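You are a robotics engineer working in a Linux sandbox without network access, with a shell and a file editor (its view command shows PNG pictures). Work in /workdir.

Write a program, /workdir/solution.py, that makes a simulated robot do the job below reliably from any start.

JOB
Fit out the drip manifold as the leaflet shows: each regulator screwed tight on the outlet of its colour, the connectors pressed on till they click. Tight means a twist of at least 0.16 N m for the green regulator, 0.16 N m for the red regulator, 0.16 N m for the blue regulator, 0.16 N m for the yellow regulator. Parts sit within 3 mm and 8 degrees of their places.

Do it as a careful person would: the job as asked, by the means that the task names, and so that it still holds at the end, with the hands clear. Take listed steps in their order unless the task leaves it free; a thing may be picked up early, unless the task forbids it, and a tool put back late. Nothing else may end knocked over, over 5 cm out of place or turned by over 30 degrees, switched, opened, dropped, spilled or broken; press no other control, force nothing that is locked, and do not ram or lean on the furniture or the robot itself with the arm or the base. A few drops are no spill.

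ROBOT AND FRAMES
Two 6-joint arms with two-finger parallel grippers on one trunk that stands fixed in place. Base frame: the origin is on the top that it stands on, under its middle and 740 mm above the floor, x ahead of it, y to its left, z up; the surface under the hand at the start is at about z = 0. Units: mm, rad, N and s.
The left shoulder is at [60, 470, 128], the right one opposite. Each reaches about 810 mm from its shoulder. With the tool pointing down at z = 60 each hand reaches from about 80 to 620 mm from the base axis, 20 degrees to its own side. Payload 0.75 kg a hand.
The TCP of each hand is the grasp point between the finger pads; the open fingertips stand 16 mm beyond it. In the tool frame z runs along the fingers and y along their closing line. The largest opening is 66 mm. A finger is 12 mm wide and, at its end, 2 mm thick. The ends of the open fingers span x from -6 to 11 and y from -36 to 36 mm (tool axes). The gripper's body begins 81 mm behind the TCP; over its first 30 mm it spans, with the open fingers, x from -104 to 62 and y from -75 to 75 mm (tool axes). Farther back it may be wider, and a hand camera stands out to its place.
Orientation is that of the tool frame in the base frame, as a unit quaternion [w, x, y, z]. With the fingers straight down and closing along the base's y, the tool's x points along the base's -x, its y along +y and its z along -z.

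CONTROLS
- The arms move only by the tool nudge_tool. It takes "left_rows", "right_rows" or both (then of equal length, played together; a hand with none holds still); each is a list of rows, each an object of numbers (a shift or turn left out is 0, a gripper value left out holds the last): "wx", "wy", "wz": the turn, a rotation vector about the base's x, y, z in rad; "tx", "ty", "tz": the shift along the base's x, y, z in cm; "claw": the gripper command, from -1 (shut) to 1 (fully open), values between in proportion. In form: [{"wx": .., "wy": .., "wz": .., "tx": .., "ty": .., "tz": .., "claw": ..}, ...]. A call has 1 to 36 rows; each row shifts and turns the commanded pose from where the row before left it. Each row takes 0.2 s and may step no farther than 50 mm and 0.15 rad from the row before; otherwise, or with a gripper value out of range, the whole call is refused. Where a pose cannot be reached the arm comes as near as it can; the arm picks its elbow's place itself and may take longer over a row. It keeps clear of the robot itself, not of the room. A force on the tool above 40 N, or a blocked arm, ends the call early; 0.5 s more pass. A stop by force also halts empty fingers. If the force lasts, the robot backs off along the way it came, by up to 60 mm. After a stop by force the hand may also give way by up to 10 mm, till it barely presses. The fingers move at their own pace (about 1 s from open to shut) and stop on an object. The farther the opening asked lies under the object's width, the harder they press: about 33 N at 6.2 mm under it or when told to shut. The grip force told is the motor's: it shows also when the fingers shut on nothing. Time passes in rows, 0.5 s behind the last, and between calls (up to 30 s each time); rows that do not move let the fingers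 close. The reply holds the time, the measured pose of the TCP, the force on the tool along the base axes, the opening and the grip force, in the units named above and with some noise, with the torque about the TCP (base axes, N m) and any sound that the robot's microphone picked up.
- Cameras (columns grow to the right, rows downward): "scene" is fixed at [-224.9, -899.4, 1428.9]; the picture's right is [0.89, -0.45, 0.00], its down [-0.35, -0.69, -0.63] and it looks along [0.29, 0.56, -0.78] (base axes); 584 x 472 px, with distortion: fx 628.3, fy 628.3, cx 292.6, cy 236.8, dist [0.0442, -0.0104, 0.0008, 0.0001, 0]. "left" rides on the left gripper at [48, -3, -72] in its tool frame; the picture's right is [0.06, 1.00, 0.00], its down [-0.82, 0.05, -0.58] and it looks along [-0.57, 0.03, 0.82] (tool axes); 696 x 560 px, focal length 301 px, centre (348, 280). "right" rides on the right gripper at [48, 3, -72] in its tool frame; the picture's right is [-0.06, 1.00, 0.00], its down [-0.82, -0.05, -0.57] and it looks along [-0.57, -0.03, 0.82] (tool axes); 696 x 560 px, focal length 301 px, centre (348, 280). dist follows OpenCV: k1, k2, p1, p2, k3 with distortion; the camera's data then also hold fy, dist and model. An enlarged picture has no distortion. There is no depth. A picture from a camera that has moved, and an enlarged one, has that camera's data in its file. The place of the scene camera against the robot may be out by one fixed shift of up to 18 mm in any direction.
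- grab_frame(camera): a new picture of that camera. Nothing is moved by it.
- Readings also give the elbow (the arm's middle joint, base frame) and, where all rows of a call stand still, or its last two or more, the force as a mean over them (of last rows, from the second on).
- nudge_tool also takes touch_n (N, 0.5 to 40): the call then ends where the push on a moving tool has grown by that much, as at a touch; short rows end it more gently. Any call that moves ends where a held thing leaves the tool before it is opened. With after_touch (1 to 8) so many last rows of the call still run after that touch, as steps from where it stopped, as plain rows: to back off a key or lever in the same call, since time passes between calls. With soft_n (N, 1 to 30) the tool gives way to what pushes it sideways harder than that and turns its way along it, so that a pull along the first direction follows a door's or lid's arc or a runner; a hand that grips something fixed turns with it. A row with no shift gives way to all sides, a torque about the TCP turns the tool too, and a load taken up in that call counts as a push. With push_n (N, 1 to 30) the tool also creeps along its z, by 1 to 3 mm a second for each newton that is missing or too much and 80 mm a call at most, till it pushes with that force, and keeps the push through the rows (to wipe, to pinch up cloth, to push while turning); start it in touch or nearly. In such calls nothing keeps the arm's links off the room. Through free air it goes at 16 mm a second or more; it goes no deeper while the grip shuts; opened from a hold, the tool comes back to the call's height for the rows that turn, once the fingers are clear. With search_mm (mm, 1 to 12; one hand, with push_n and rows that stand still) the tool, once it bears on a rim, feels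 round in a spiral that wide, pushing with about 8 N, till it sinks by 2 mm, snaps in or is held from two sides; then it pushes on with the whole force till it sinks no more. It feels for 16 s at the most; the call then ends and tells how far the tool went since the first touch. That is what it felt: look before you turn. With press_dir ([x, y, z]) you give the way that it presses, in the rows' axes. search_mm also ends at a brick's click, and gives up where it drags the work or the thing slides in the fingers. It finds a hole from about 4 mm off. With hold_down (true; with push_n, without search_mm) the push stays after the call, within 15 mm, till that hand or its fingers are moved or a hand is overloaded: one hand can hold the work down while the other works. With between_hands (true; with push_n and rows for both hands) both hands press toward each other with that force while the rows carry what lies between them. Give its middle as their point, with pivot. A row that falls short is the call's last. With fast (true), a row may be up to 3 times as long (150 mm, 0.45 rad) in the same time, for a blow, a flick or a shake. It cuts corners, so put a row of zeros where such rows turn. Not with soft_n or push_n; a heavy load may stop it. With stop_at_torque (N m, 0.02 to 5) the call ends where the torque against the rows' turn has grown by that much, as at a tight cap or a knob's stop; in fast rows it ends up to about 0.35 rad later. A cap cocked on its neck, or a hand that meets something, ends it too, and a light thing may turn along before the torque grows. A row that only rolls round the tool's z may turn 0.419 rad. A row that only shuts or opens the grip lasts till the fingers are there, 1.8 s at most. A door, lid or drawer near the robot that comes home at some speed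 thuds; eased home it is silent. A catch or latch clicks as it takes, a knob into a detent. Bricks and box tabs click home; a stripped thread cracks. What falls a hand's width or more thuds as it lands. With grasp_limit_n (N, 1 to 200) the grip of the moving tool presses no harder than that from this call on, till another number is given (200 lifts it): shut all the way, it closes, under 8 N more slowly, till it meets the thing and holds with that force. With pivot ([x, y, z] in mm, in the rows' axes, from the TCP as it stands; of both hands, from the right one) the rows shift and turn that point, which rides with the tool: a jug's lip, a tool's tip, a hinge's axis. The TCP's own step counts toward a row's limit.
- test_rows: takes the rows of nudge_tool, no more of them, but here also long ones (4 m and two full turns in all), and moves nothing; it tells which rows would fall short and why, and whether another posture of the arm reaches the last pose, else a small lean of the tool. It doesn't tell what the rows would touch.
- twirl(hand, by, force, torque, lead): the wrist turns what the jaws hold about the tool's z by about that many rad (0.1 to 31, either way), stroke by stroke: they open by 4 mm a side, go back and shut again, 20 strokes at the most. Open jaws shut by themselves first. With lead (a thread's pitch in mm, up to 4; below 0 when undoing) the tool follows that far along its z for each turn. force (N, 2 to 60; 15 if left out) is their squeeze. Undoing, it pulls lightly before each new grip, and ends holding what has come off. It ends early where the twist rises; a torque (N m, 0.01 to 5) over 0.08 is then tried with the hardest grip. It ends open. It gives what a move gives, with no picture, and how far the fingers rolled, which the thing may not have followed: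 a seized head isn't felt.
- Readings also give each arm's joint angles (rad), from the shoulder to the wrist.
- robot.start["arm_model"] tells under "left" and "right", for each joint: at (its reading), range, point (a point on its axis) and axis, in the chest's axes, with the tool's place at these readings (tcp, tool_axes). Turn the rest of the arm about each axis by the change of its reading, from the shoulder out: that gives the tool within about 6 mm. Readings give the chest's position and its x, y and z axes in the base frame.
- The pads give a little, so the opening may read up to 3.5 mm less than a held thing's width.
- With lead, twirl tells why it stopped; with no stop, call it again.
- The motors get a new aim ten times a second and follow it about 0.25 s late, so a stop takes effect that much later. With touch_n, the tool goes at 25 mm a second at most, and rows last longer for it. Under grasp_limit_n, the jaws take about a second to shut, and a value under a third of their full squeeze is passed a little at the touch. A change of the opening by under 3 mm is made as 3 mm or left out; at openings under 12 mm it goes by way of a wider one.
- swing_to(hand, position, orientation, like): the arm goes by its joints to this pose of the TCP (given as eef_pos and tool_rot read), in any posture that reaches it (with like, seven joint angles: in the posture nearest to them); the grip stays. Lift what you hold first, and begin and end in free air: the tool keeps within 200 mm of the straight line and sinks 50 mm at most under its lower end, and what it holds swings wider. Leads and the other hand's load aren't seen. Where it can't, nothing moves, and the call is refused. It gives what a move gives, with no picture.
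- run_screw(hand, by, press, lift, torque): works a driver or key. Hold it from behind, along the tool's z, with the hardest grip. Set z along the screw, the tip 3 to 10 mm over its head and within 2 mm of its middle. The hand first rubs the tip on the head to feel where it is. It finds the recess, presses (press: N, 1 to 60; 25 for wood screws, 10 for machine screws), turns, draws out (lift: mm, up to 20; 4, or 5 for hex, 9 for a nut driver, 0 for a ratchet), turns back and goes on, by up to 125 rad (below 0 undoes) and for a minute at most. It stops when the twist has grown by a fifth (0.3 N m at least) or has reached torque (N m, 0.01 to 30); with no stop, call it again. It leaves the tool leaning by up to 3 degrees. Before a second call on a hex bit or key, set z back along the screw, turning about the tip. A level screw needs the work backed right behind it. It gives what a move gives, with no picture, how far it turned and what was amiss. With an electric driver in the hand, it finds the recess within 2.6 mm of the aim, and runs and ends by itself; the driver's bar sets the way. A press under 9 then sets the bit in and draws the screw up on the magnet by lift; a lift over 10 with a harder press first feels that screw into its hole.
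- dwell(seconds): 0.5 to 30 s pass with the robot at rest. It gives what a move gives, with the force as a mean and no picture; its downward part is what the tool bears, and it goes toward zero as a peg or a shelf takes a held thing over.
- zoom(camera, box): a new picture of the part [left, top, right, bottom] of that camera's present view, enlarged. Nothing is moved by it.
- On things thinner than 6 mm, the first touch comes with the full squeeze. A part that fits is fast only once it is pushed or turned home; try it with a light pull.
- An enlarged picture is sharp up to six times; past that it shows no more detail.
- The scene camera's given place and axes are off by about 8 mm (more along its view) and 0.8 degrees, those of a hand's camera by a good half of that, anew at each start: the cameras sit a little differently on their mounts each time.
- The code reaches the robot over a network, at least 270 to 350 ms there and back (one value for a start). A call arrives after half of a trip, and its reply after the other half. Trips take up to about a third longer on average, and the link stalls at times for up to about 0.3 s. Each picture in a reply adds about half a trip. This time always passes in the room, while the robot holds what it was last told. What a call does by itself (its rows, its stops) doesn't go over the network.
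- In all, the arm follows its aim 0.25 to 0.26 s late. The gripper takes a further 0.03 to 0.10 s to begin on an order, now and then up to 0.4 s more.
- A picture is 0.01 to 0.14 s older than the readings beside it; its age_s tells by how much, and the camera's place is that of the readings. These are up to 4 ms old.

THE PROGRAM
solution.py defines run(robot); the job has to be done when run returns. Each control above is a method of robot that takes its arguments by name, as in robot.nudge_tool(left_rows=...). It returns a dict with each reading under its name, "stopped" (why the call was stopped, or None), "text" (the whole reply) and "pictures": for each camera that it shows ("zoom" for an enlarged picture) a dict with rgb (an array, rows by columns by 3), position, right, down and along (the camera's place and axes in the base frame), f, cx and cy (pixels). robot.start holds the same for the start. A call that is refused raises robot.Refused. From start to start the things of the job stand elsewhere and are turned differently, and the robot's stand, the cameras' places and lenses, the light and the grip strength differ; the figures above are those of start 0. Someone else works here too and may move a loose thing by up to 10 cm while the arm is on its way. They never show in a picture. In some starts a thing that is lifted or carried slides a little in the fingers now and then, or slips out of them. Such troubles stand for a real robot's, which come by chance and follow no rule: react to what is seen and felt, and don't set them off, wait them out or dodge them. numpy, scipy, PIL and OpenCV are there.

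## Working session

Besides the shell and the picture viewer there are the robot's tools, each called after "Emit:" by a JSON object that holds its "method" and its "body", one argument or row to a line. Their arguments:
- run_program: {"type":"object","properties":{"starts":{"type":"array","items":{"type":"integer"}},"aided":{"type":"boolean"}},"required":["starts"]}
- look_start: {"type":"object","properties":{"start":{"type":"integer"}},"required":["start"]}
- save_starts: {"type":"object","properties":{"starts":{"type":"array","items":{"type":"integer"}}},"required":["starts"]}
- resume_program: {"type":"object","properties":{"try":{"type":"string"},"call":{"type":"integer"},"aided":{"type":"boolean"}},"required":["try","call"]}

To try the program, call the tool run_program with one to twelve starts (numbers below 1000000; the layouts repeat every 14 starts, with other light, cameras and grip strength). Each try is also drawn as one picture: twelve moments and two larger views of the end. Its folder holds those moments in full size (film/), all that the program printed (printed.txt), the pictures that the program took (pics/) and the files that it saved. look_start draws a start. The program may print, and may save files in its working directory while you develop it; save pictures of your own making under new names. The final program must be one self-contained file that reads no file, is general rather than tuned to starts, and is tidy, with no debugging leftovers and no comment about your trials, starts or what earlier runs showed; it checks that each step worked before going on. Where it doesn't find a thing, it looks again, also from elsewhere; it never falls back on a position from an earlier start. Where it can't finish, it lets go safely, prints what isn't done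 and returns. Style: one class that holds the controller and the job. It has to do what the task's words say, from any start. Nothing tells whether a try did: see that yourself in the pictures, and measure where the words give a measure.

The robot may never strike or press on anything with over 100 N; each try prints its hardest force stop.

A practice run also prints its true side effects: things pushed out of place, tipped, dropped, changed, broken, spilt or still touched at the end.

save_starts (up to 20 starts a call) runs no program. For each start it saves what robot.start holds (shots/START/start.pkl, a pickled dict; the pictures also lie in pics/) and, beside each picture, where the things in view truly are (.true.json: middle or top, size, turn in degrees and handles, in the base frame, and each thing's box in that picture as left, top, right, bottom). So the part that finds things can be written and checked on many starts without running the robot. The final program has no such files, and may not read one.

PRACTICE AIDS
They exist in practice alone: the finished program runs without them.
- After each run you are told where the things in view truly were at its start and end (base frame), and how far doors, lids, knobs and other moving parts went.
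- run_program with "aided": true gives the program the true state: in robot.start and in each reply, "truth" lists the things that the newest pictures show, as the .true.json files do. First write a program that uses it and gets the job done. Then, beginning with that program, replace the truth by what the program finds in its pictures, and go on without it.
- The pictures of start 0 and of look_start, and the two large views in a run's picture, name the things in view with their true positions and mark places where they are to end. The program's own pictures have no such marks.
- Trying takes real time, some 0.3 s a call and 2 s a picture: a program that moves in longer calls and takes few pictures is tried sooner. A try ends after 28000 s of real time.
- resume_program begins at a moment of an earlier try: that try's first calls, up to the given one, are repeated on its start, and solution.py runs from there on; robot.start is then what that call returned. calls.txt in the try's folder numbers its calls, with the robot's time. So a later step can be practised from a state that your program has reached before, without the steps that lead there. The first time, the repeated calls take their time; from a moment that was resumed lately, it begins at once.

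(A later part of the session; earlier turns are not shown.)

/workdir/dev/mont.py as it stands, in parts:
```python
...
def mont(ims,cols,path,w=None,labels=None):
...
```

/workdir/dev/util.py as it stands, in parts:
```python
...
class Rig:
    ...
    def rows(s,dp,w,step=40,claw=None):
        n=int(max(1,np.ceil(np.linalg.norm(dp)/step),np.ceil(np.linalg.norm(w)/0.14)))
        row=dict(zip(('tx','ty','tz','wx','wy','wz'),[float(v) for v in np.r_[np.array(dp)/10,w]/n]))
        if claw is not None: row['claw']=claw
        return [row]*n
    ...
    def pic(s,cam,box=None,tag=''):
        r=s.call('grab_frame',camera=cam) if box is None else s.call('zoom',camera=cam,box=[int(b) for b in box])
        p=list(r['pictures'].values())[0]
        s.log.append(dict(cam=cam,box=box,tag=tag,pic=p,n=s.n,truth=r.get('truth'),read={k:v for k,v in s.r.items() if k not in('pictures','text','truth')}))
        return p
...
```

View /workdir/pics/a.png

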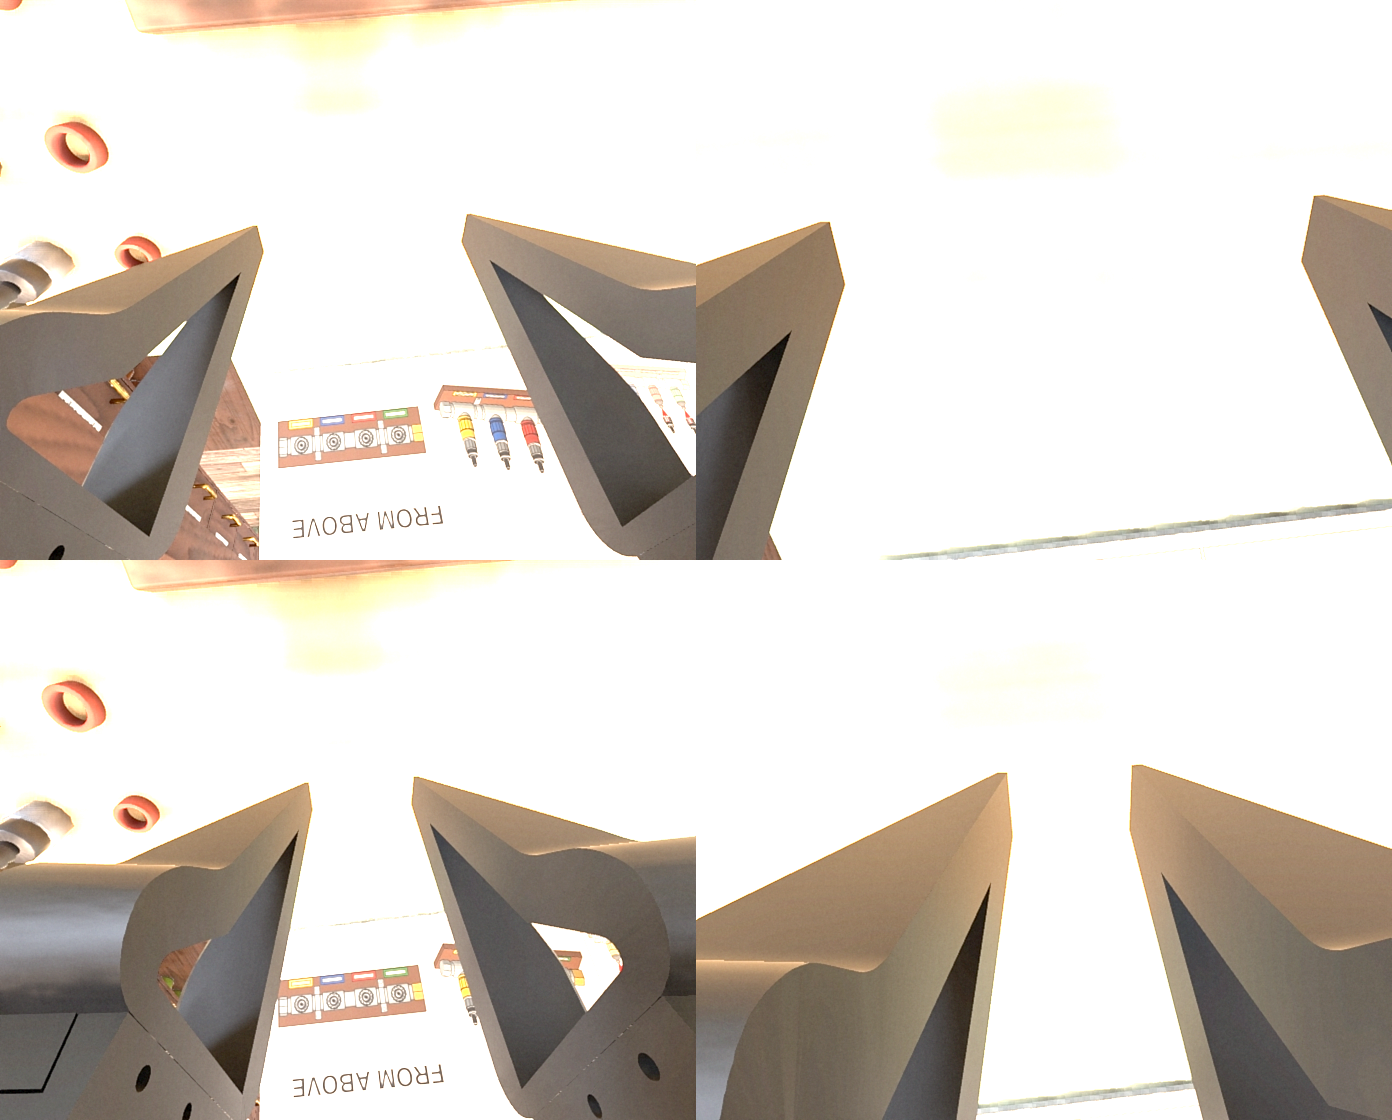

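```bash
cd /workdir; cat > dev/vis.py <<'E'
import numpy as np, cv2
from types import SimpleNamespace as NS
from scipy.spatial.transform import Rotation as Rot
def unit(v): return v/np.linalg.norm(v,axis=-1,keepdims=True)
def rotm(w): return Rot.from_rotvec(w).as_matrix()
def camera(p):
    R=np.stack([p['right'],p['down'],p['along']],1).astype(float); u,_,vt=np.linalg.svd(R)
    return NS(C=np.array(p['position'],float),R=u@vt,f=p['f'],c=np.array([p['cx'],p['cy']],float)-0.5,shape=p['rgb'].shape[:2])
def project(cam,X):
    q=(X-cam.C)@cam.R; z=np.maximum(q[...,2:],1e-3)
    return cam.c+cam.f*q[...,:2]/z, q[...,2]
def lathe(prof):
    a=np.array(prof,float); d=np.diff(a[:,:2],axis=0); n=unit(np.stack([d[:,1],-d[:,0]],1))
    g=np.zeros((int((a[:,1].max()+4)*4),int((a[:,0].max()+2)*4)),np.uint8)
    pts=a[:,:2].copy(); pts[pts[:,0]==0,0]=-3
    cv2.fillPoly(g,[np.round((pts+[0,2])*4*16).astype(np.int32)],1,shift=4)
    e=0.45+0.3*a[:,2].max()
    g=cv2.distanceTransform(g,cv2.DIST_L2,3)>4*e
    return NS(a=a,n=n,grid=g,r=a[:,0].max(),h=a[:,1].max())
def hidden(shape,o,A,P,C):
    p=(P-o)@A; d=unit((C-o)@A-p); mid=np.array([0,0,shape.h/2]); rad=np.hypot(shape.r,shape.h/2)
    s0=((mid-p)*d).sum(1); near=np.linalg.norm(p+s0[:,None]*d-mid,axis=1)<rad
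    out=np.zeros(len(P),bool)
    if near.any():
        s=s0[near,None]+np.arange(-rad,rad,0.8); X=p[near,None]+s[...,None]*d[near,None]
        i=np.clip(((X[...,2]+2)*4).astype(int),0,shape.grid.shape[0]-1); j=np.minimum((np.hypot(X[...,0],X[...,1])*4).astype(int),shape.grid.shape[1]-1)
        out[near]=(shape.grid[i,j]&(s>0.5)).any(1)
    return out
def outline(shape,o,A,C,step=1.0):
    """returns P,T,N(3d normal), corner idx, frac"""
    c=(C-o)@A; D=np.hypot(c[0],c[1]); base=np.arctan2(c[1],c[0]); a=shape.a; rows=[]
    cr=lambda u,v:u[...,0]*v[...,1]-u[...,1]*v[...,0]
    for k in range(1,len(a)-1):
        r,z,rho,mark,side=a[k]; n1,n2=shape.n[k-1],shape.n[k]
        if mark>0:
            th=np.linspace(-np.pi,np.pi,int(2*np.pi*r/step),endpoint=False)
            ctr=np.array([r,z])-rho*(n1+n2)/(1+n1@n2)
            v=np.stack([D*np.cos(th)-ctr[0],np.full_like(th,c[2]-ctr[1])],1); vn=np.linalg.norm(v,axis=1)
            f1,f2=v@n1/vn,v@n2/vn
            sil=(f1*f2<0)&(cr(n1,n2)>0.05)
            n=unit(np.stack([v[:,1],-v[:,0]],1)); n*=np.sign(n@(n1+n2)+1e-9)[:,None]
            q=np.where(sil[:,None],ctr+rho*n,ctr+rho*unit(n1+n2))
            ok=sil|((mark>1)&(f1>0.12)&(f2>0.12))
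            for t,qq,s in zip(th[ok],q[ok],sil[ok]): rows.append((qq[0],qq[1],t,0,0,1,k,0,0 if s else 1))
        if side and abs(n2[0])>0.3:
            L=np.linalg.norm(a[k+1,:2]-a[k,:2]); s=np.arange(rho+step/2,L-a[k+1,2],step)/L
            for u in s:
                q=a[k,:2]*(1-u)+a[k+1,:2]*u; ct=(q[0]-n2[1]*(c[2]-q[1])/n2[0])/max(D,1e-6)
                if abs(ct)<0.98:
                    for sg in(1,-1): rows.append((q[0],q[1],sg*np.arccos(ct),-n2[1],n2[0],0,k,u,2))
    m=np.array(rows).reshape(-1,9); th=m[:,2]+base
    er=np.stack([np.cos(th),np.sin(th),0*th],1); et=np.stack([-np.sin(th),np.cos(th),0*th],1); ez=np.array([0,0,1.])
    P=(m[:,:1]*er+m[:,1:2]*ez)@A.T+o; T=(m[:,3:4]*er+m[:,4:5]*ez+m[:,5:6]*et)@A.T
    ok=~hidden(shape,o,A,P,C)
    return NS(P=P[ok],T=T[ok],k=m[ok,6].astype(int),u=m[ok,7],kind=m[ok,8].astype(int),er=(er@A.T)[ok])
def feat(rgb,sig=0.8):
    x=np.log(cv2.GaussianBlur(rgb.astype(np.float32),(0,0),sig)+25)
    M=np.array([[.33,.33,.33],[.8,-.8,0],[.45,.45,-.9]],np.float32)
    return x@M.T
def sample(img,uv):
    sh=uv.shape[:-1]; uv=uv.reshape(-1,2).astype(np.float32); n=len(uv); pad=(-n)%1000
    uv=np.concatenate([uv,np.zeros((pad,2),np.float32)]).reshape(-1,1000,2)
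    out=cv2.remap(img,uv[...,0],uv[...,1],cv2.INTER_LINEAR,borderMode=cv2.BORDER_REPLICATE)
    return out.reshape((-1,)+img.shape[2:])[:n].reshape(sh+img.shape[2:])
def normals(cam,P,T):
    uv,z=project(cam,P); t=unit(project(cam,P+0.05*T)[0]-uv+1e-12); n=np.stack([t[:,1],-t[:,0]],1)
    q=(uv-cam.c)/cam.f
    g=np.c_[n,-(n*q).sum(1)]*(cam.f/z)[:,None]@cam.R.T
    return uv,n,g,z
def search(F,uv,n,R):
    s=np.arange(-R-1,R+1.01,0.5); t=np.stack([-n[:,1],n[:,0]],1)
    prof=sum(sample(F,uv[:,None]+s[None,:,None]*n[:,None]+k*t[:,None]) for k in(-1.3,0,1.3))/3
    e=np.linalg.norm(prof[:,2:]-prof[:,:-2],axis=2); s=s[1:-1]
    pk=(e[:,1:-1]>=e[:,:-2])&(e[:,1:-1]>e[:,2:])
    sc=pk*np.sqrt(e[:,1:-1])*np.exp(-0.5*(s[1:-1]/(0.8*R))**2)
    j=sc.argmax(1)+1; i=np.arange(len(j)); a,b,c=e[i,j-1],e[i,j],e[i,j+1]
    d=s[j]+0.25*(a-c)/np.minimum(a-2*b+c,-1e-6)
    return np.where(sc.max(1)>0,d,0), np.where(sc.max(1)>0,b,0)
E
cat > dev/models.py <<'E'
PROF=dict(
strainer=[(0,0,0,0,0),(8,0,0,1,1),(8,3,0,0,0),(7.3,3.1,0,0,1),(7.3,26.9,0,0,0),(8,27,0,2,1),(8,31,0,1,0),(7,32,0,1,0),(0,32,0,0,0)],
collar=[(10,0,0,0,0),(12.5,0,1,1,1),(12.5,12,1.2,1,0),(8.8,12,1.2,1,0),(8.8,0,1,1,0),(10,0,0,0,0)],
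regulator=[(0,0,0,0,0),(17.8,0,0.5,1,1),(17.8,23,0.5,1,0),(17,23.1,0,0,1),(17,47,1,1,0),(15.5,47,0,2,0),(15.5,50,1,1,0),(7.7,50,0,0,1),(7.7,60.7,0,0,0),(8.1,60.8,0,2,0),(8.1,62.5,0,2,0),(7.7,62.6,0,0,1),(7.7,66,0,1,0),(6,69,0,1,0),(0,69,0,0,0)],
connector=[(0,0,0,0,0),(14.4,0,0.3,1,1),(14.4,20,0,1,0),(13,20.1,0,2,1),(13,34,0,1,0),(6.3,35,0,0,1),(6.7,52,0,1,1),(5.2,57,0,1,0),(0,57,0,0,0)],
outlet=[(0,0,0,0,0),(17.5,0,1.5,1,1),(17.5,6,1.5,1,0),(13.2,6,0,2,1),(13.2,23,1.5,1,0),(9,23,1.5,1,0),(9,6,0,0,0),(0,6,0,0,0)],
)
OUT_X=285; OUT_Z=68; PITCH=75
E
cat > dev/ov.py <<'E'
import sys,pickle; sys.path.insert(0,'/workdir/dev')
from vis import *; from mont import *; import models
SH={k:lathe(v) for k,v in models.PROF.items()}
def world(y0):
    W=[]
    for x in (230,300,370,440):
        W+=[('strainer',[x,245+y0,9]),('regulator',[x,320+y0,9]),('collar',[x,-240+y0,9]),('connector',[x,-305+y0,9])]
    W+=[('outlet',[models.OUT_X,y0+models.PITCH*k,models.OUT_Z]) for k in(-1.5,-.5,.5,1.5)]
    return [(k,np.array(o,float)) for k,o in W]
def contours(cam,W,step=1.0,kinds=None):
    out=[]
    for i,(k,o) in enumerate(W):
        uv,z=project(cam,o+[0,0,SH[k].h/2]); m=cam.f*35/max(z,1)
        if z<30 or uv[0]<-m or uv[1]<-m or uv[0]>cam.shape[1]+m or uv[1]>cam.shape[0]+m: continue
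        e=outline(SH[k],o,np.eye(3),cam.C,max(step,2.0*z/cam.f)); ok=np.ones(len(e.P),bool)
        for j,(k2,o2) in enumerate(W):
            if j!=i and np.linalg.norm(o2-o)<110: ok&=~hidden(SH[k2],o2,np.eye(3),e.P,cam.C)
        uv,z=project(cam,e.P); ok&=(uv>4).all(1)&(uv<np.array(cam.shape[::-1])-5).all(1)
        e=NS(**{a:b[ok] for a,b in vars(e).items()}); e.name=k; e.i=i; e.o=o
        if len(e.P): out.append(e)
    return out
def draw(rgb,uv,col=(0,255,255),s=1):
    for u in uv: cv2.circle(rgb,tuple(np.round(((u+0.5)*s-0.5)*16).astype(int)),10,col,-1,cv2.LINE_AA,4)
    return rgb
def coarse(F,cam,W,rng):
    E=contours(cam,W,2.0)
    if not E: return
    P=np.concatenate([e.P for e in E]); T=np.concatenate([e.T for e in E]); uv,n,g,z=normals(cam,P,T)
    k=max(1,rng/25); G=cv2.GaussianBlur(F,(0,0),k*0.7); gx=cv2.Sobel(G,-1,1,0)*k/8; gy=cv2.Sobel(G,-1,0,1)*k/8
    gg=np.concatenate([gx,gy],2); best=(-1,None)
    ds=np.arange(-rng,rng+.1,k*1.3); D=(P-cam.C)@cam.R
    for a in ds:
        Rs=Rot.from_rotvec(np.stack([np.full_like(ds,a),ds,0*ds],1)/cam.f).as_matrix()
        q=np.einsum('nj,mjk->mnk',D,Rs); u=cam.c+cam.f*q[...,:2]/q[...,2:]
        s=sample(gg[...,:3].copy(),u)*n[:,:1]+sample(gg[...,3:].copy(),u)*n[:,1:]
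        sc=np.minimum(np.linalg.norm(s,axis=2),0.08).mean(1); j=sc.argmax()
        if sc[j]>best[0]: best=(sc[j],Rs[j])
    cam.R=cam.R@best[1]
def refine(F,cam,W,Rs=(10,7,5,4,3,2.5),prior=(5,0.03),mask=None):
    x=np.zeros(6)
    for R in Rs:
        E=contours(cam,W)
        if not E: return None
        P=np.concatenate([e.P for e in E]); T=np.concatenate([e.T for e in E]); uv,n,g,z=normals(cam,P,T)
        d,st=search(F,uv,n,R); J=-np.c_[g,np.cross(P-cam.C,g)]; L=np.diag([prior[0]**-2.]*3+[prior[1]**-2.]*3)
        w0=np.clip(st/0.08,0,1)**2; dx=np.zeros(6)
        if mask is not None: w0=w0*(sample(mask,uv)<0.5)
        for it in range(5):
            r=d-J@dx; w=w0/(1+(r/(R/3))**2)**2/4
            dx=np.linalg.solve(J.T@(J*w[:,None])+L,J.T@(w*d)-L@x)
        x+=dx; cam.C=cam.C+dx[:3]; cam.R=rotm(dx[3:])@cam.R
    return NS(E=E,d=d-J@dx,w=w*4,w0=w0,J=J,g=g,uv=uv,n=n)
if __name__=='__main__':
    L=pickle.load(open('runs/005_start8/log.pkl','rb')); W=world(-30); ims=[]
    for l in [l for l in L if l['tag']=='z']:
        cam=camera(l['pic']); F=feat(l['pic']['rgb']); coarse(F,cam,W,90); r=refine(F,cam,W,prior=(3,0.01))
        ims.append(draw(l['pic']['rgb'].copy(),r.uv))
    mont(ims,3,'pics/a.png')
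E
python3 dev/ov.py
```

```text
(no output)
```

View /workdir/pics/a.png

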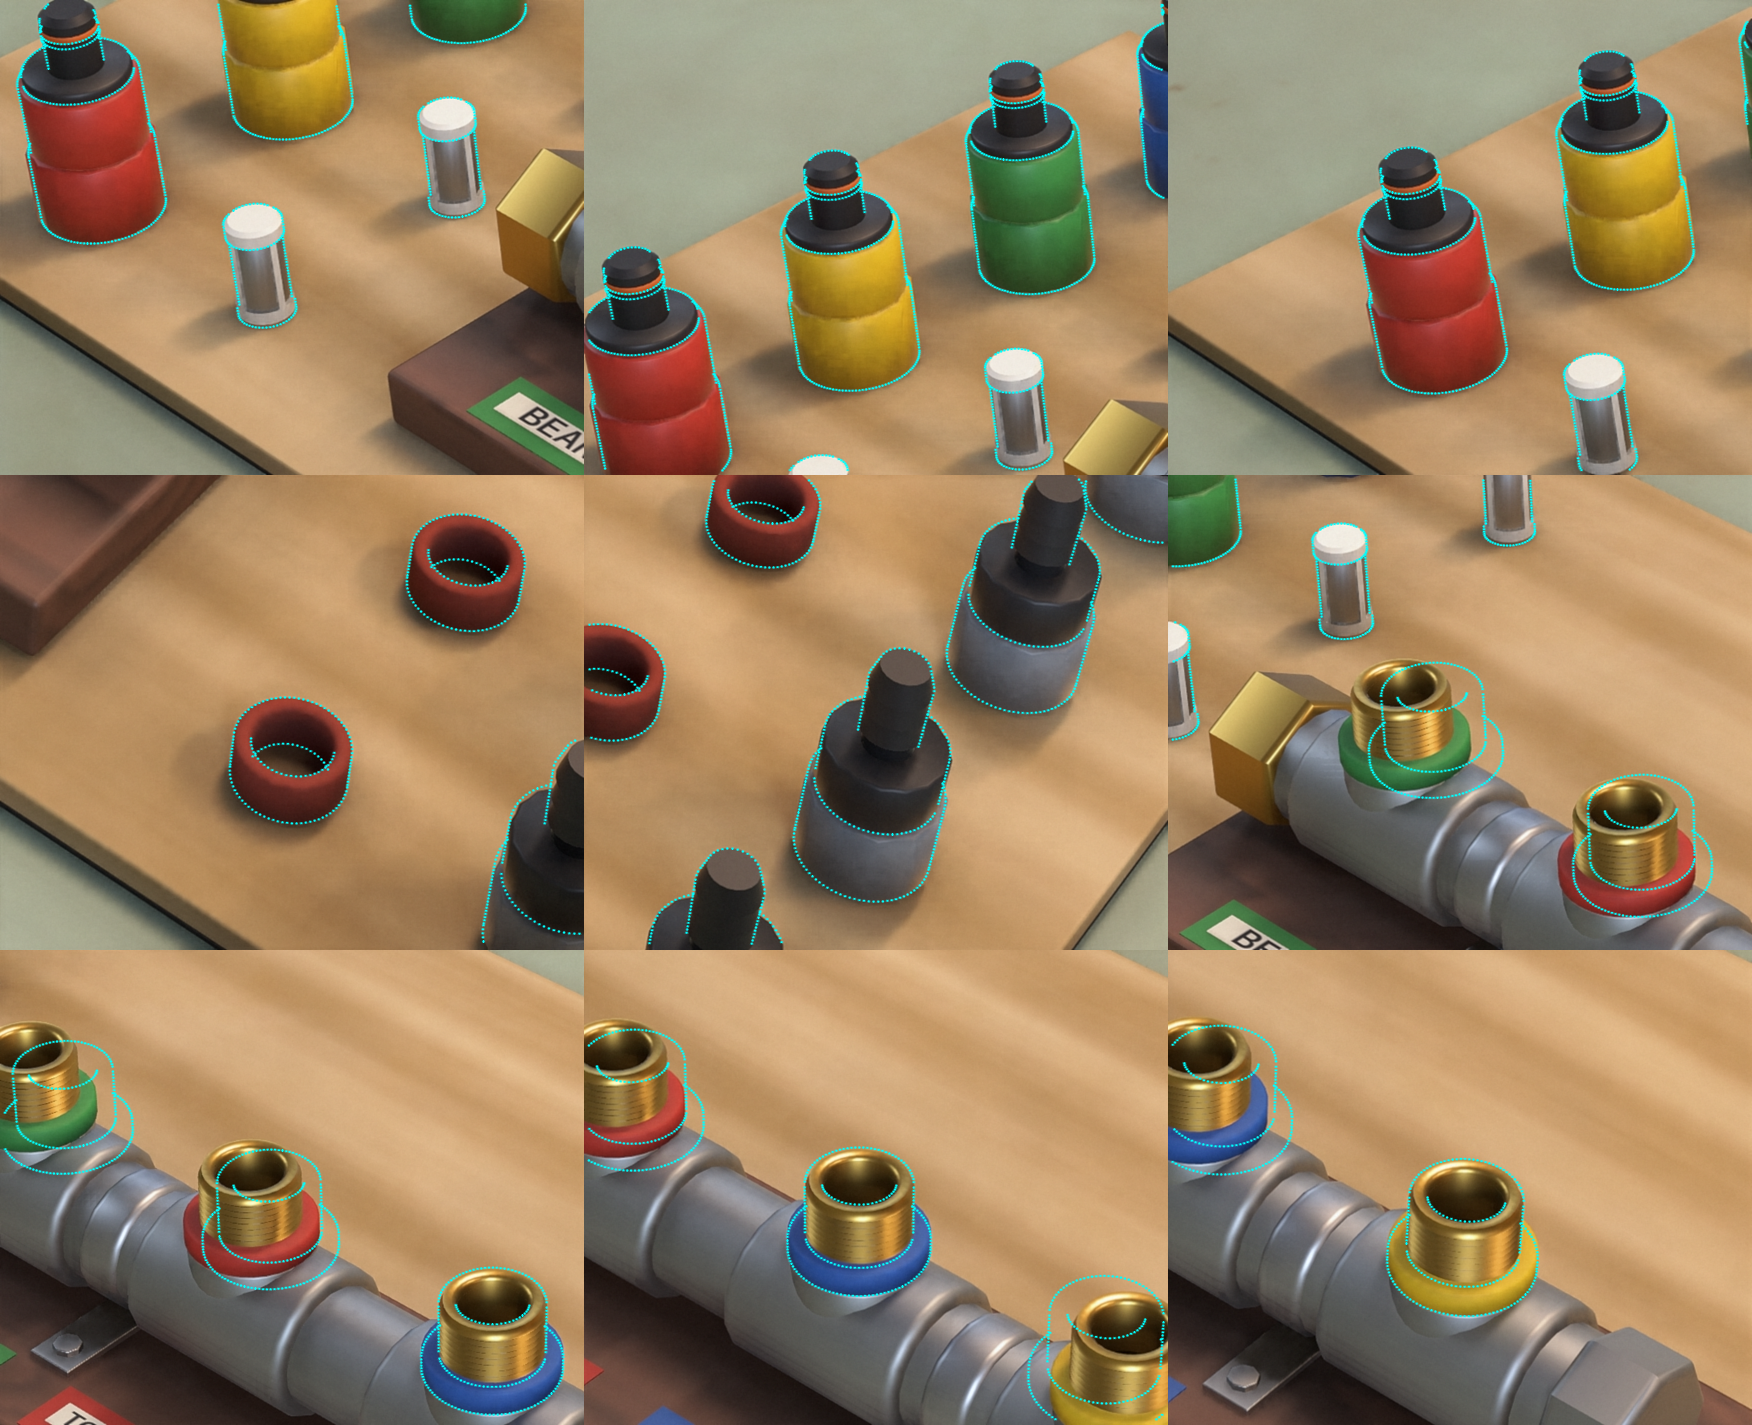

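```bash
cd /workdir; sed -i 's/^OUT_X.*/OUT_X=280; OUT_Z=69; PITCH=80/' dev/models.py
cat > dev/t1.py <<'E'
from ov import *
L=pickle.load(open('../runs/004_start7/log.pkl','rb')); W=world(-30); ims=[]
V=[l for l in L if l['tag']=='view']
for k in (0,1,7,17,18,24):
    l=V[k]; cam=camera(l['pic']); c0=camera(l['pic']); F=feat(l['pic']['rgb']); coarse(F,cam,W,36); r=refine(F,cam,W,prior=(8,0.03))
    print(np.round(cam.C-c0.C,1),np.round(np.degrees(Rot.from_matrix(cam.R@c0.R.T).as_rotvec()),2))
    ims.append(draw(l['pic']['rgb'].copy(),r.uv)[:300])
    if k in(7,24):
        xs,ys=np.meshgrid(np.arange(340,200,-0.2),np.arange(190,-190,-0.2)-30,indexing='ij')
        o=sample(l['pic']['rgb'],project(cam,np.stack([xs,ys,0*xs+27],-1))[0])
        for x in range(210,340,10): cv2.putText(o,str(x),(0,int((340-x)*5)+4),0,.4,(255,255,255)); cv2.line(o,(30,int((340-x)*5)),(60,int((340-x)*5)),(255,255,255))
        for y in range(-180,190,10): cv2.putText(o,str(y),(int((190-y)*5)-10,695),0,.4,(255,255,255)); cv2.line(o,(int((190-y)*5),640),(int((190-y)*5),680),(255,255,255))
        cv2.imwrite(f'../pics/o{k}.png',o[...,::-1])
mont(ims,2,'../pics/a.png')
cv2.imwrite('../pics/b.png',np.vstack([cv2.imread('../pics/o7.png'),cv2.imread('../pics/o24.png')]))
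E
cd dev; python3 t1.py
```

```text
[-17.7 -11.   -2.1] [-0.24  0.88 -0.48]
[-15.5  -7.   -3.2] [-1.   -0.4   1.02]
[-3.2  3.4 -0.5] [-1.7   4.11  0.57]
[ 2.9 -9.6 -3.5] [ 0.66  0.12 -0.11]
[ 4.5 -2.7 -7. ] [-0.61  0.48 -0.12]
[ 2.9 -8.2 -1.4] [ 0.74  0.05 -0.19]
```

View /workdir/pics/a.png

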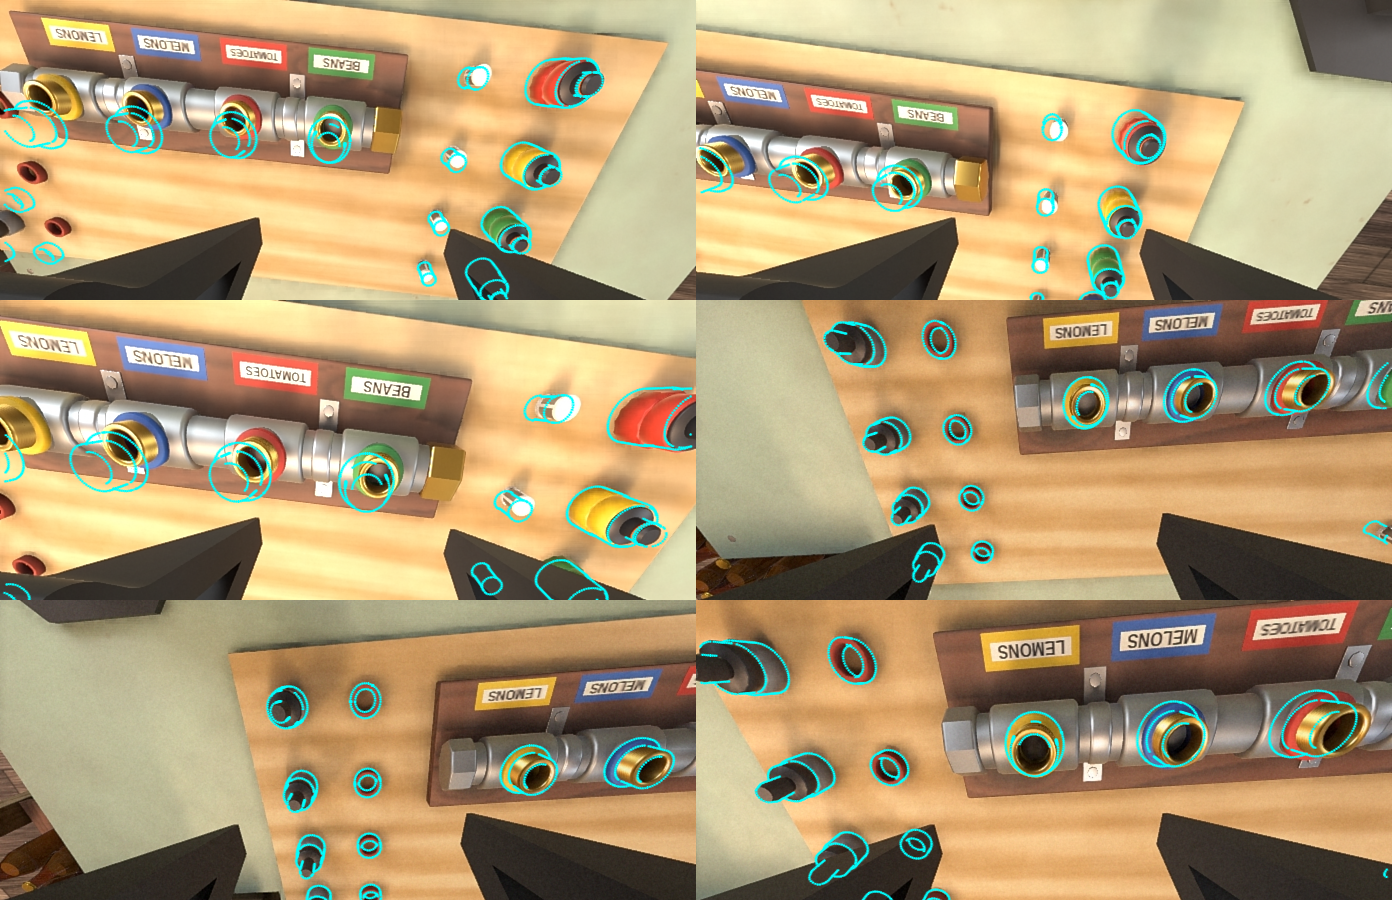

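View /workdir/pics/b.png

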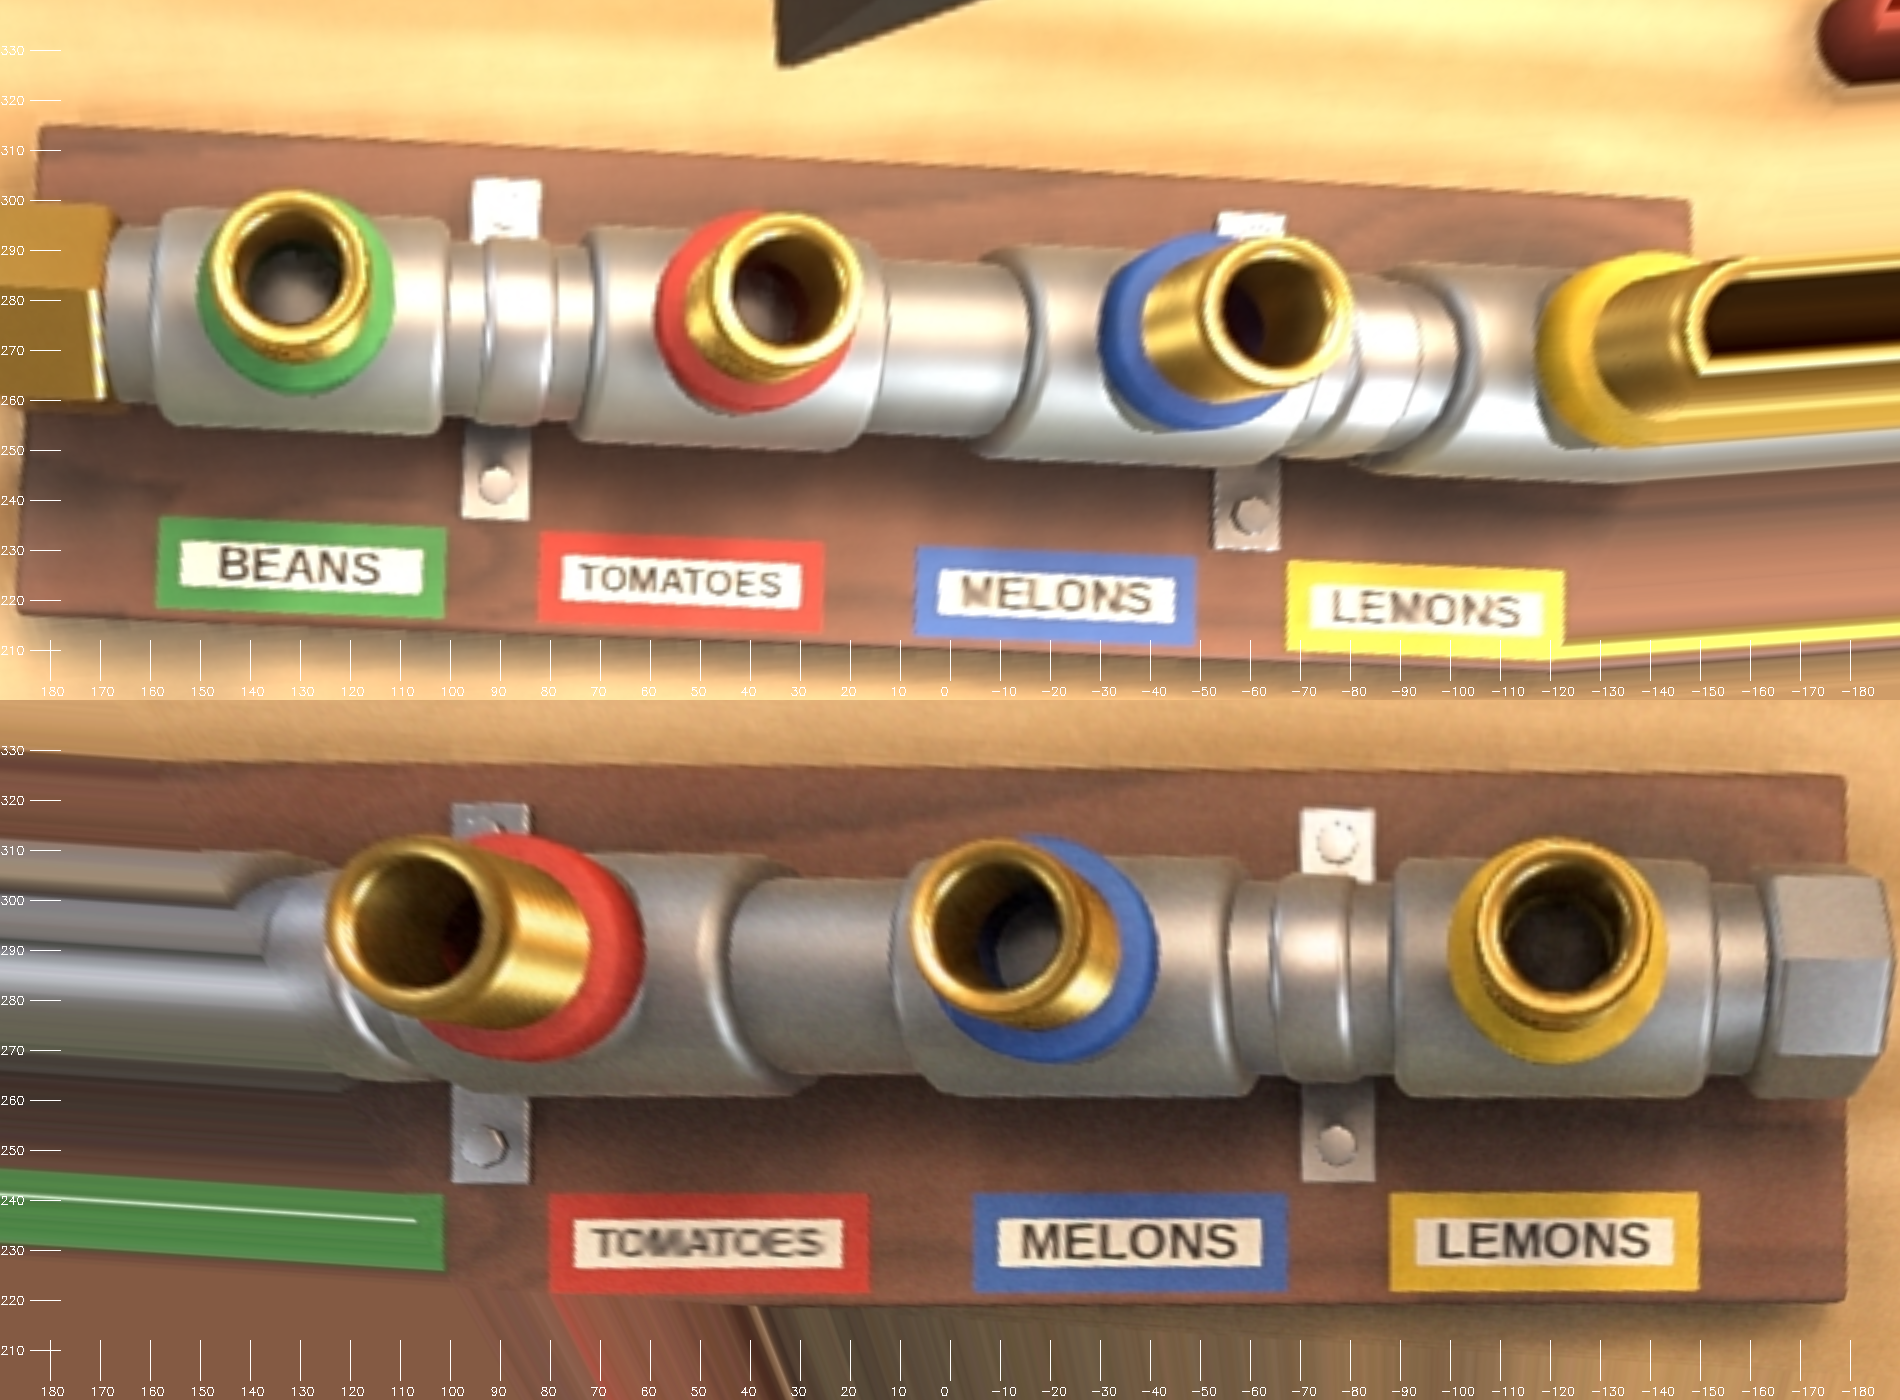

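```bash
cd /workdir/dev; cat >> models.py <<'E'
# plate z, label x0,x1, half width, inner x0,x1, half width, plate far x, plate half length, tab near x, far x, half width, tab z
FLAT=dict(z=25,lx0=-57,lx1=-37.5,lw=31,ix0=-52,ix1=-42.5,iw=26,px=45,tx0=-36,tx1=36,tw=7,tz=26.5,pl=175,pz=25,px0=-60)
E
cat > ba.py <<'E'
from ov import *
import ov, copy, os
from util import q2R
G=dict(models.FLAT); G.update(ox=models.OUT_X,oz=models.OUT_Z,pitch=models.PITCH,oy=0.)
PR={k:np.array(v,float) for k,v in models.PROF.items()}
def world(y0,G=G):
    W=[]
    for x in (230,300,370,440):
        W+=[('strainer',[x,245+y0,9]),('regulator',[x,320+y0,9]),('collar',[x,-240+y0,9]),('connector',[x,-305+y0,9])]
    W+=[('outlet',[G['ox'],y0+G['oy']+G['pitch']*k,G['oz']]) for k in(-1.5,-.5,.5,1.5)]
    return [(k,np.array(o,float)) for k,o in W]
def flat(y0,G):
    S=[]
    def rect(x0,x1,y,w,z): S.extend([((x0,y-w,z),(x0,y+w,z)),((x1,y-w,z),(x1,y+w,z)),((x0,y-w,z),(x1,y-w,z)),((x0,y+w,z),(x1,y+w,z))])
    for k in(-1.5,-.5,.5,1.5):
        rect(G['lx0'],G['lx1'],k*G['pitch'],G['lw'],G['z']); rect(G['ix0'],G['ix1'],k*G['pitch'],G['iw'],G['z'])
    N=[20,20,7,7,16,16,3,3]*4
    S.append(((G['px'],-170,G['pz']),(G['px'],170,G['pz']))); N.append(80)
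    P=[];T=[]
    for (a,b),n in zip(S,N):
        a=np.array(a,float);b=np.array(b,float); u=(np.arange(n)+1)/(n+1)
        P.append(a+u[:,None]*(b-a)); T.append(np.tile(unit(b-a),(n,1)))
    return np.concatenate(P)+[G['ox'],y0+G['oy'],0],np.concatenate(T)
def pipe_hides(P,C,y0):
    a=P[:,[0,2]]-[G['ox'],46]; d=unit(C[[0,2]]-P[:,[0,2]]); s=-(a*d).sum(1)
    return (s>0)&(np.linalg.norm(a+s[:,None]*d,axis=1)<24)
_c=ov.contours
Y0=[0]
def contours(cam,W,step=1.0):
    E=_c(cam,W,step); P,T=flat(Y0[0],G); uv,z=project(cam,P)
    ok=(uv>4).all(1)&(uv<np.array(cam.shape[::-1])-5).all(1)&(z>30)&~pipe_hides(P,cam.C,Y0[0])
    for k,o in W:
        if k=='outlet': ok&=~hidden(SH[k],o,np.eye(3),P,cam.C)
    if ok.any(): E.append(NS(P=P[ok],T=T[ok],name='flat',ok=ok))
    for e in E:
        if e.name not in('flat','outlet'):
            ok=~(pipe_hides(e.P,cam.C,0)&(np.abs(e.P[:,1]-Y0[0])<200))
    return E
ov.contours=contours
def fmask(pic):
    m=(cv2.GaussianBlur(pic['rgb'],(0,0),1.5).max(2)<75).astype(np.uint8)
    H,Wd=m.shape; v,u=np.mgrid[:H,:Wd]; y=(v-pic['cy'])/pic['f']; x=(u-pic['cx'])/pic['f']
    return (y>-0.29+0.0*x)&(np.abs(x)>0.24-np.maximum(0,y)*0.0)
if __name__=='__main__':
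    data=[]
    for run,y0 in (('004_start0',20),('004_start7',-30),('004_start2',20),('004_start4',-30),('005_start8',-30),('005_start5',20)):
        L=pickle.load(open(f'../runs/{run}/log.pkl','rb')); Y0[0]=y0; W=world(y0)
        for h in('left','right'):
            V=[l for l in L if l['cam']==h and l['tag'] in('view','near','nearz')]; last=None
            for l in V:
                F=feat(l['pic']['rgb']); tcp=np.array(l['read'][h+'_eef_pos']); mask=fmask(l['pic']).astype(np.float32); F0=F
                best=None
                tries=[None] if l['tag']=='nearz' else [-0.08,-0.04,0,0.04,0.08]+([None] if last is not None else [])
                for yaw in tries:
                    cam=camera(l['pic']); c0=camera(l['pic'])
                    if yaw is None: cam.R=last[0]@cam.R; cam.C=cam.C+last[1]
                    else: Rz=rotm([0,0,yaw]); cam.R=Rz@cam.R; cam.C=tcp+Rz@(cam.C-tcp)
                    if l['tag']!='nearz': coarse(F,cam,W,36)
                    r=refine(F,cam,W,prior=(8,0.03),mask=mask)
                    if r is None: continue
                    sc=(r.w0*(np.abs(r.d)<0.8*(2 if l['tag']=='nearz' else 1))).sum()/max(1,(sample(mask,r.uv)<.5).sum())
                    if best is None or sc>best[0]: best=(sc,cam,len(r.d))
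                if best is None: continue
                sc,cam,n=best; last=(cam.R@c0.R.T,cam.C-c0.C)
                print(run,h,l['tag'],'%.2f'%sc,n,np.round(last[1],1),np.round(np.degrees(Rot.from_matrix(last[0]).as_rotvec()),2),flush=True)
                data.append(NS(l=l,cam=cam,y0=y0,sc=sc,n=n,run=run,h=h))
    pickle.dump(data,open('data.pkl','wb'))
E
time python3 ba.py > ba.log; head -75 ba.log; tail -30 ba.log
```

```text
Still running in the background as job /tmp/bash_jobs.1000/55762941b107 (pid 1293).
```

```bash
cd /workdir/dev; cat ba.log | cut -c1-120 | head -80
```

```text
004_start0 left view 0.60 1620 [ 1.6 -1.1 -0.6] [ 2.03 -2.21  2.08]
004_start0 left view 0.58 1521 [ 3.2 -1.6  0.5] [ 2.64 -2.04  1.55]
004_start0 left view 0.57 1034 [ 5.7 -1.1  2.6] [ 3.04 -0.52  1.  ]
004_start0 left view 0.56 1180 [ 0.1 -1.5  0.5] [ 3.   -1.58  0.47]
004_start0 left view 0.52 1568 [3.4 1.4 1.4] [ 2.3  -1.37  0.2 ]
004_start0 left view 0.55 892 [ 2.7 -2.8  2.3] [ 3.12 -1.28  0.84]
004_start0 left view 0.62 848 [ 1.6 -1.2  0.6] [ 2.66 -1.09  0.42]
004_start0 left view 0.57 1915 [ 0.7 -1.3 -0.5] [ 1.85 -2.6   1.27]
004_start0 left view 0.54 1674 [ 0.9 -2.1 -0.9] [ 2.05 -2.57  0.7 ]
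004_start0 left view 0.63 1567 [-0.6 -2.4 -1.3] [ 1.76 -2.92  0.99]
004_start0 left view 0.61 1760 [ 0.6 -2.7  0.1] [ 1.84 -2.9   0.87]
004_start0 left view 0.57 1600 [ 0.3 -3.2  1.5] [ 1.91 -3.14  0.99]
004_start0 left view 0.60 1541 [-1.9 -4.4  0.1] [ 2.06 -3.29  1.74]
004_start0 left view 0.70 1634 [-1.1 -1.7 -1.9] [ 1.31 -2.97  1.79]
004_start0 left view 0.83 137 [-1.3  1.4 -0.6] [ 1.56 -1.38  2.73]
004_start0 left view 0.67 636 [-2.5 -5.5  3.5] [ 3.12 -2.52  2.36]
004_start0 left view 0.57 1560 [ 0.2 -2.6 -0.8] [ 2.11 -2.55  1.49]
004_start0 right view 0.53 1925 [-7.4  7.7 -1.3] [ 3.93  0.12 -0.04]
004_start0 right view 0.70 1534 [-11.    2.8   2.1] [ 5.03 -0.51 -0.51]
004_start0 right view 0.77 888 [-7.   1.   1.6] [ 4.48 -1.78 -0.88]
004_start0 right view 0.75 999 [-9.6  0.4  3.8] [ 4.75 -2.05 -1.25]
004_start0 right view 0.70 1426 [-8.8  3.6  2.4] [ 4.33 -1.28 -1.5 ]
004_start0 right view 0.68 855 [-6.  2.  0.] [ 4.22 -1.61 -1.23]
004_start0 right view 0.84 723 [-6.7 -1.5  1.6] [ 4.67 -2.12 -1.24]
004_start0 right view 0.73 2037 [-12.8   1.2   2.6] [ 5.27 -0.4  -0.63]
004_start0 right view 0.73 1844 [-12.2   3.1   2.4] [ 4.92 -0.54 -1.14]
004_start0 right view 0.77 1785 [-12.7   1.6   2.5] [ 5.2  -0.22 -0.79]
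004_start0 right view 0.65 1885 [-7.7  2.  -0.4] [ 5.36  0.39 -0.73]
004_start0 right view 0.71 1620 [-8.   5.1 -1.4] [ 5.18 -0.08 -0.74]
004_start0 right view 0.52 1614 [-5.2 -0.3 -1. ] [ 5.24  1.46 -0.08]
004_start0 right view 0.52 1684 [-4.5 -2.9  7.3] [ 5.18  2.05 -0.28]
004_start0 right view 0.42 1272 [-7.2 -3.2  6.5] [ 6.1  -0.19  0.48]
004_start0 right view 0.39 787 [-10.6   8.5  -1.3] [ 3.48 -2.86 -0.24]
004_start0 right view 0.69 1642 [-7.1  5.1 -0. ] [ 4.87 -0.99 -0.33]
004_start7 left view 0.39 2016 [ 12.1 -10.4   6.4] [-1.22  4.53  2.82]
004_start7 left view 0.61 1629 [-4.6 -8.1 11.8] [-2.24  2.12  2.65]
004_start7 left view 0.67 1076 [-3.8 -3.  10.4] [-3.5   1.19  3.  ]
004_start7 left view 0.65 1318 [-2.2 -4.6 11. ] [-3.47  0.68  3.53]
004_start7 left view 0.67 1730 [-5.5 -5.8 11. ] [-3.08  1.21  3.87]
004_start7 left view 0.68 1104 [-6.7 -2.2  8.4] [-3.08  1.21  3.67]
004_start7 left view 0.69 825 [-3.7 -4.2  9.6] [-3.06  0.76  3.61]
004_start7 left view 0.33 2104 [ 1.7 -3.3 11. ] [-2.7   3.05  3.5 ]
004_start7 left view 0.73 1907 [-6.6 -3.6 11.6] [-2.79  1.54  3.36]
004_start7 left view 0.73 1898 [-6.4 -2.2 11.6] [-2.82  1.55  2.84]
004_start7 left view 0.65 1828 [-7.7  2.3  9.5] [-2.99  2.04  2.95]
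004_start7 left view 0.65 1514 [-4.8  7.5  6.3] [-3.19  2.71  2.88]
004_start7 left view 0.68 1488 [-4.6  3.3 10.1] [-2.77  2.22  1.61]
004_start7 left view 0.50 1783 [ 1.6  6.7 14.2] [-3.42  2.8   1.61]
004_start7 left view 0.48 1696 [-0.3  7.9 12.9] [-3.74  2.42  1.45]
004_start7 left view 0.45 1627 [-1.6  7.3 12.7] [-3.61  2.35  1.63]
004_start7 left view 0.69 1486 [-5.7  7.3  7.9] [-3.15  1.94  2.3 ]
004_start7 right view 0.46 1583 [-2.8  5.8 -0. ] [-2.56 -1.09 -0.15]
004_start7 right view 0.73 1344 [ 3.7 -1.6 -7.3] [-0.78  0.31 -0.23]
004_start7 right view 0.82 856 [ 3.7 -1.5 -6.1] [-0.52  0.54 -0.29]
004_start7 right view 0.75 952 [ 0.8 -4.1 -6.2] [-0.51 -0.   -0.27]
004_start7 right view 0.73 1289 [ 3.9 -3.2 -6. ] [-0.57  0.58 -0.36]
004_start7 right view 0.80 780 [ 3.8 -3.  -5.8] [ 0.18  0.6  -0.29]
004_start7 right view 0.78 739 [ 2.6 -3.1 -5.4] [-0.28  0.24 -0.25]
004_start7 right view 0.73 1888 [ 1.5 -3.3 -8.3] [-0.77 -0.46 -0.31]
004_start7 right view 0.67 1641 [ 2.2 -4.4 -8.3] [-0.74 -0.49 -0.38]
004_start7 right view 0.67 1502 [ 2.1 -4.2 -9. ] [-0.75 -0.72 -0.32]
004_start7 right view 0.64 1887 [ 3.  -1.8 -9. ] [-0.48 -0.29 -0.17]
004_start7 right view 0.72 1761 [ 1.5  0.1 -9.2] [-0.58 -0.   -0.27]
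004_start7 right view 0.69 1737 [ 2.9 -0.1 -9.4] [-0.7  -0.27 -0.21]
004_start7 right view 0.75 1538 [ 0.3 -4.7 -9.9] [-0.76 -0.58 -0.2 ]
004_start7 right view 0.58 115 [ 0.6 -0.  -0.1] [ 0.14 -0.55 -0.26]
004_start7 right view 0.77 789 [ 3.1  1.9 -4.3] [-1.29 -0.59  0.14]
004_start7 right view 0.70 1677 [ 0.5  2.1 -5.7] [-0.86 -0.1  -0.12]
004_start2 left view 0.54 2194 [ 0.1 -3.9 -4.4] [-3.51 -1.55 -4.87]
004_start2 left view 0.62 1815 [ 4.6 -9.9 -4.6] [-2.52 -0.84 -4.7 ]
004_start2 left view 0.61 1142 [ 8.  -8.7 -4.8] [-2.23 -0.98 -4.44]
004_start2 left view 0.64 1174 [ 6.  -4.3 -5.1] [-2.12 -1.87 -4.27]
004_start2 left view 0.68 1661 [ 5.  -9.2 -5.9] [-2.56 -1.43 -4.09]
004_start2 left view 0.62 960 [  2.5 -10.9  -6.9] [-2.64 -1.47 -4.06]
004_start2 left view 0.65 733 [ 5.4 -6.6 -6.3] [-2.49 -1.95 -4.23]
004_start2 left view 0.69 2084 [ 3.3 -9.4 -5.6] [-2.7  -0.73 -4.49]
004_start2 left view 0.66 1640 [  3.2 -10.2  -5.4] [-2.52 -1.12 -4.21]
004_start2 left view 0.71 1637 [ 2.6 -9.9 -5.6] [-2.54 -0.98 -4.39]
004_start2 left view 0.43 1688 [ 5.2 -8.3 -5.8] [-3.91  1.54 -4.57]
004_start2 left view 0.38 1534 [ -1.4 -10.2  -1.6] [-2.5   1.16 -4.78]
```

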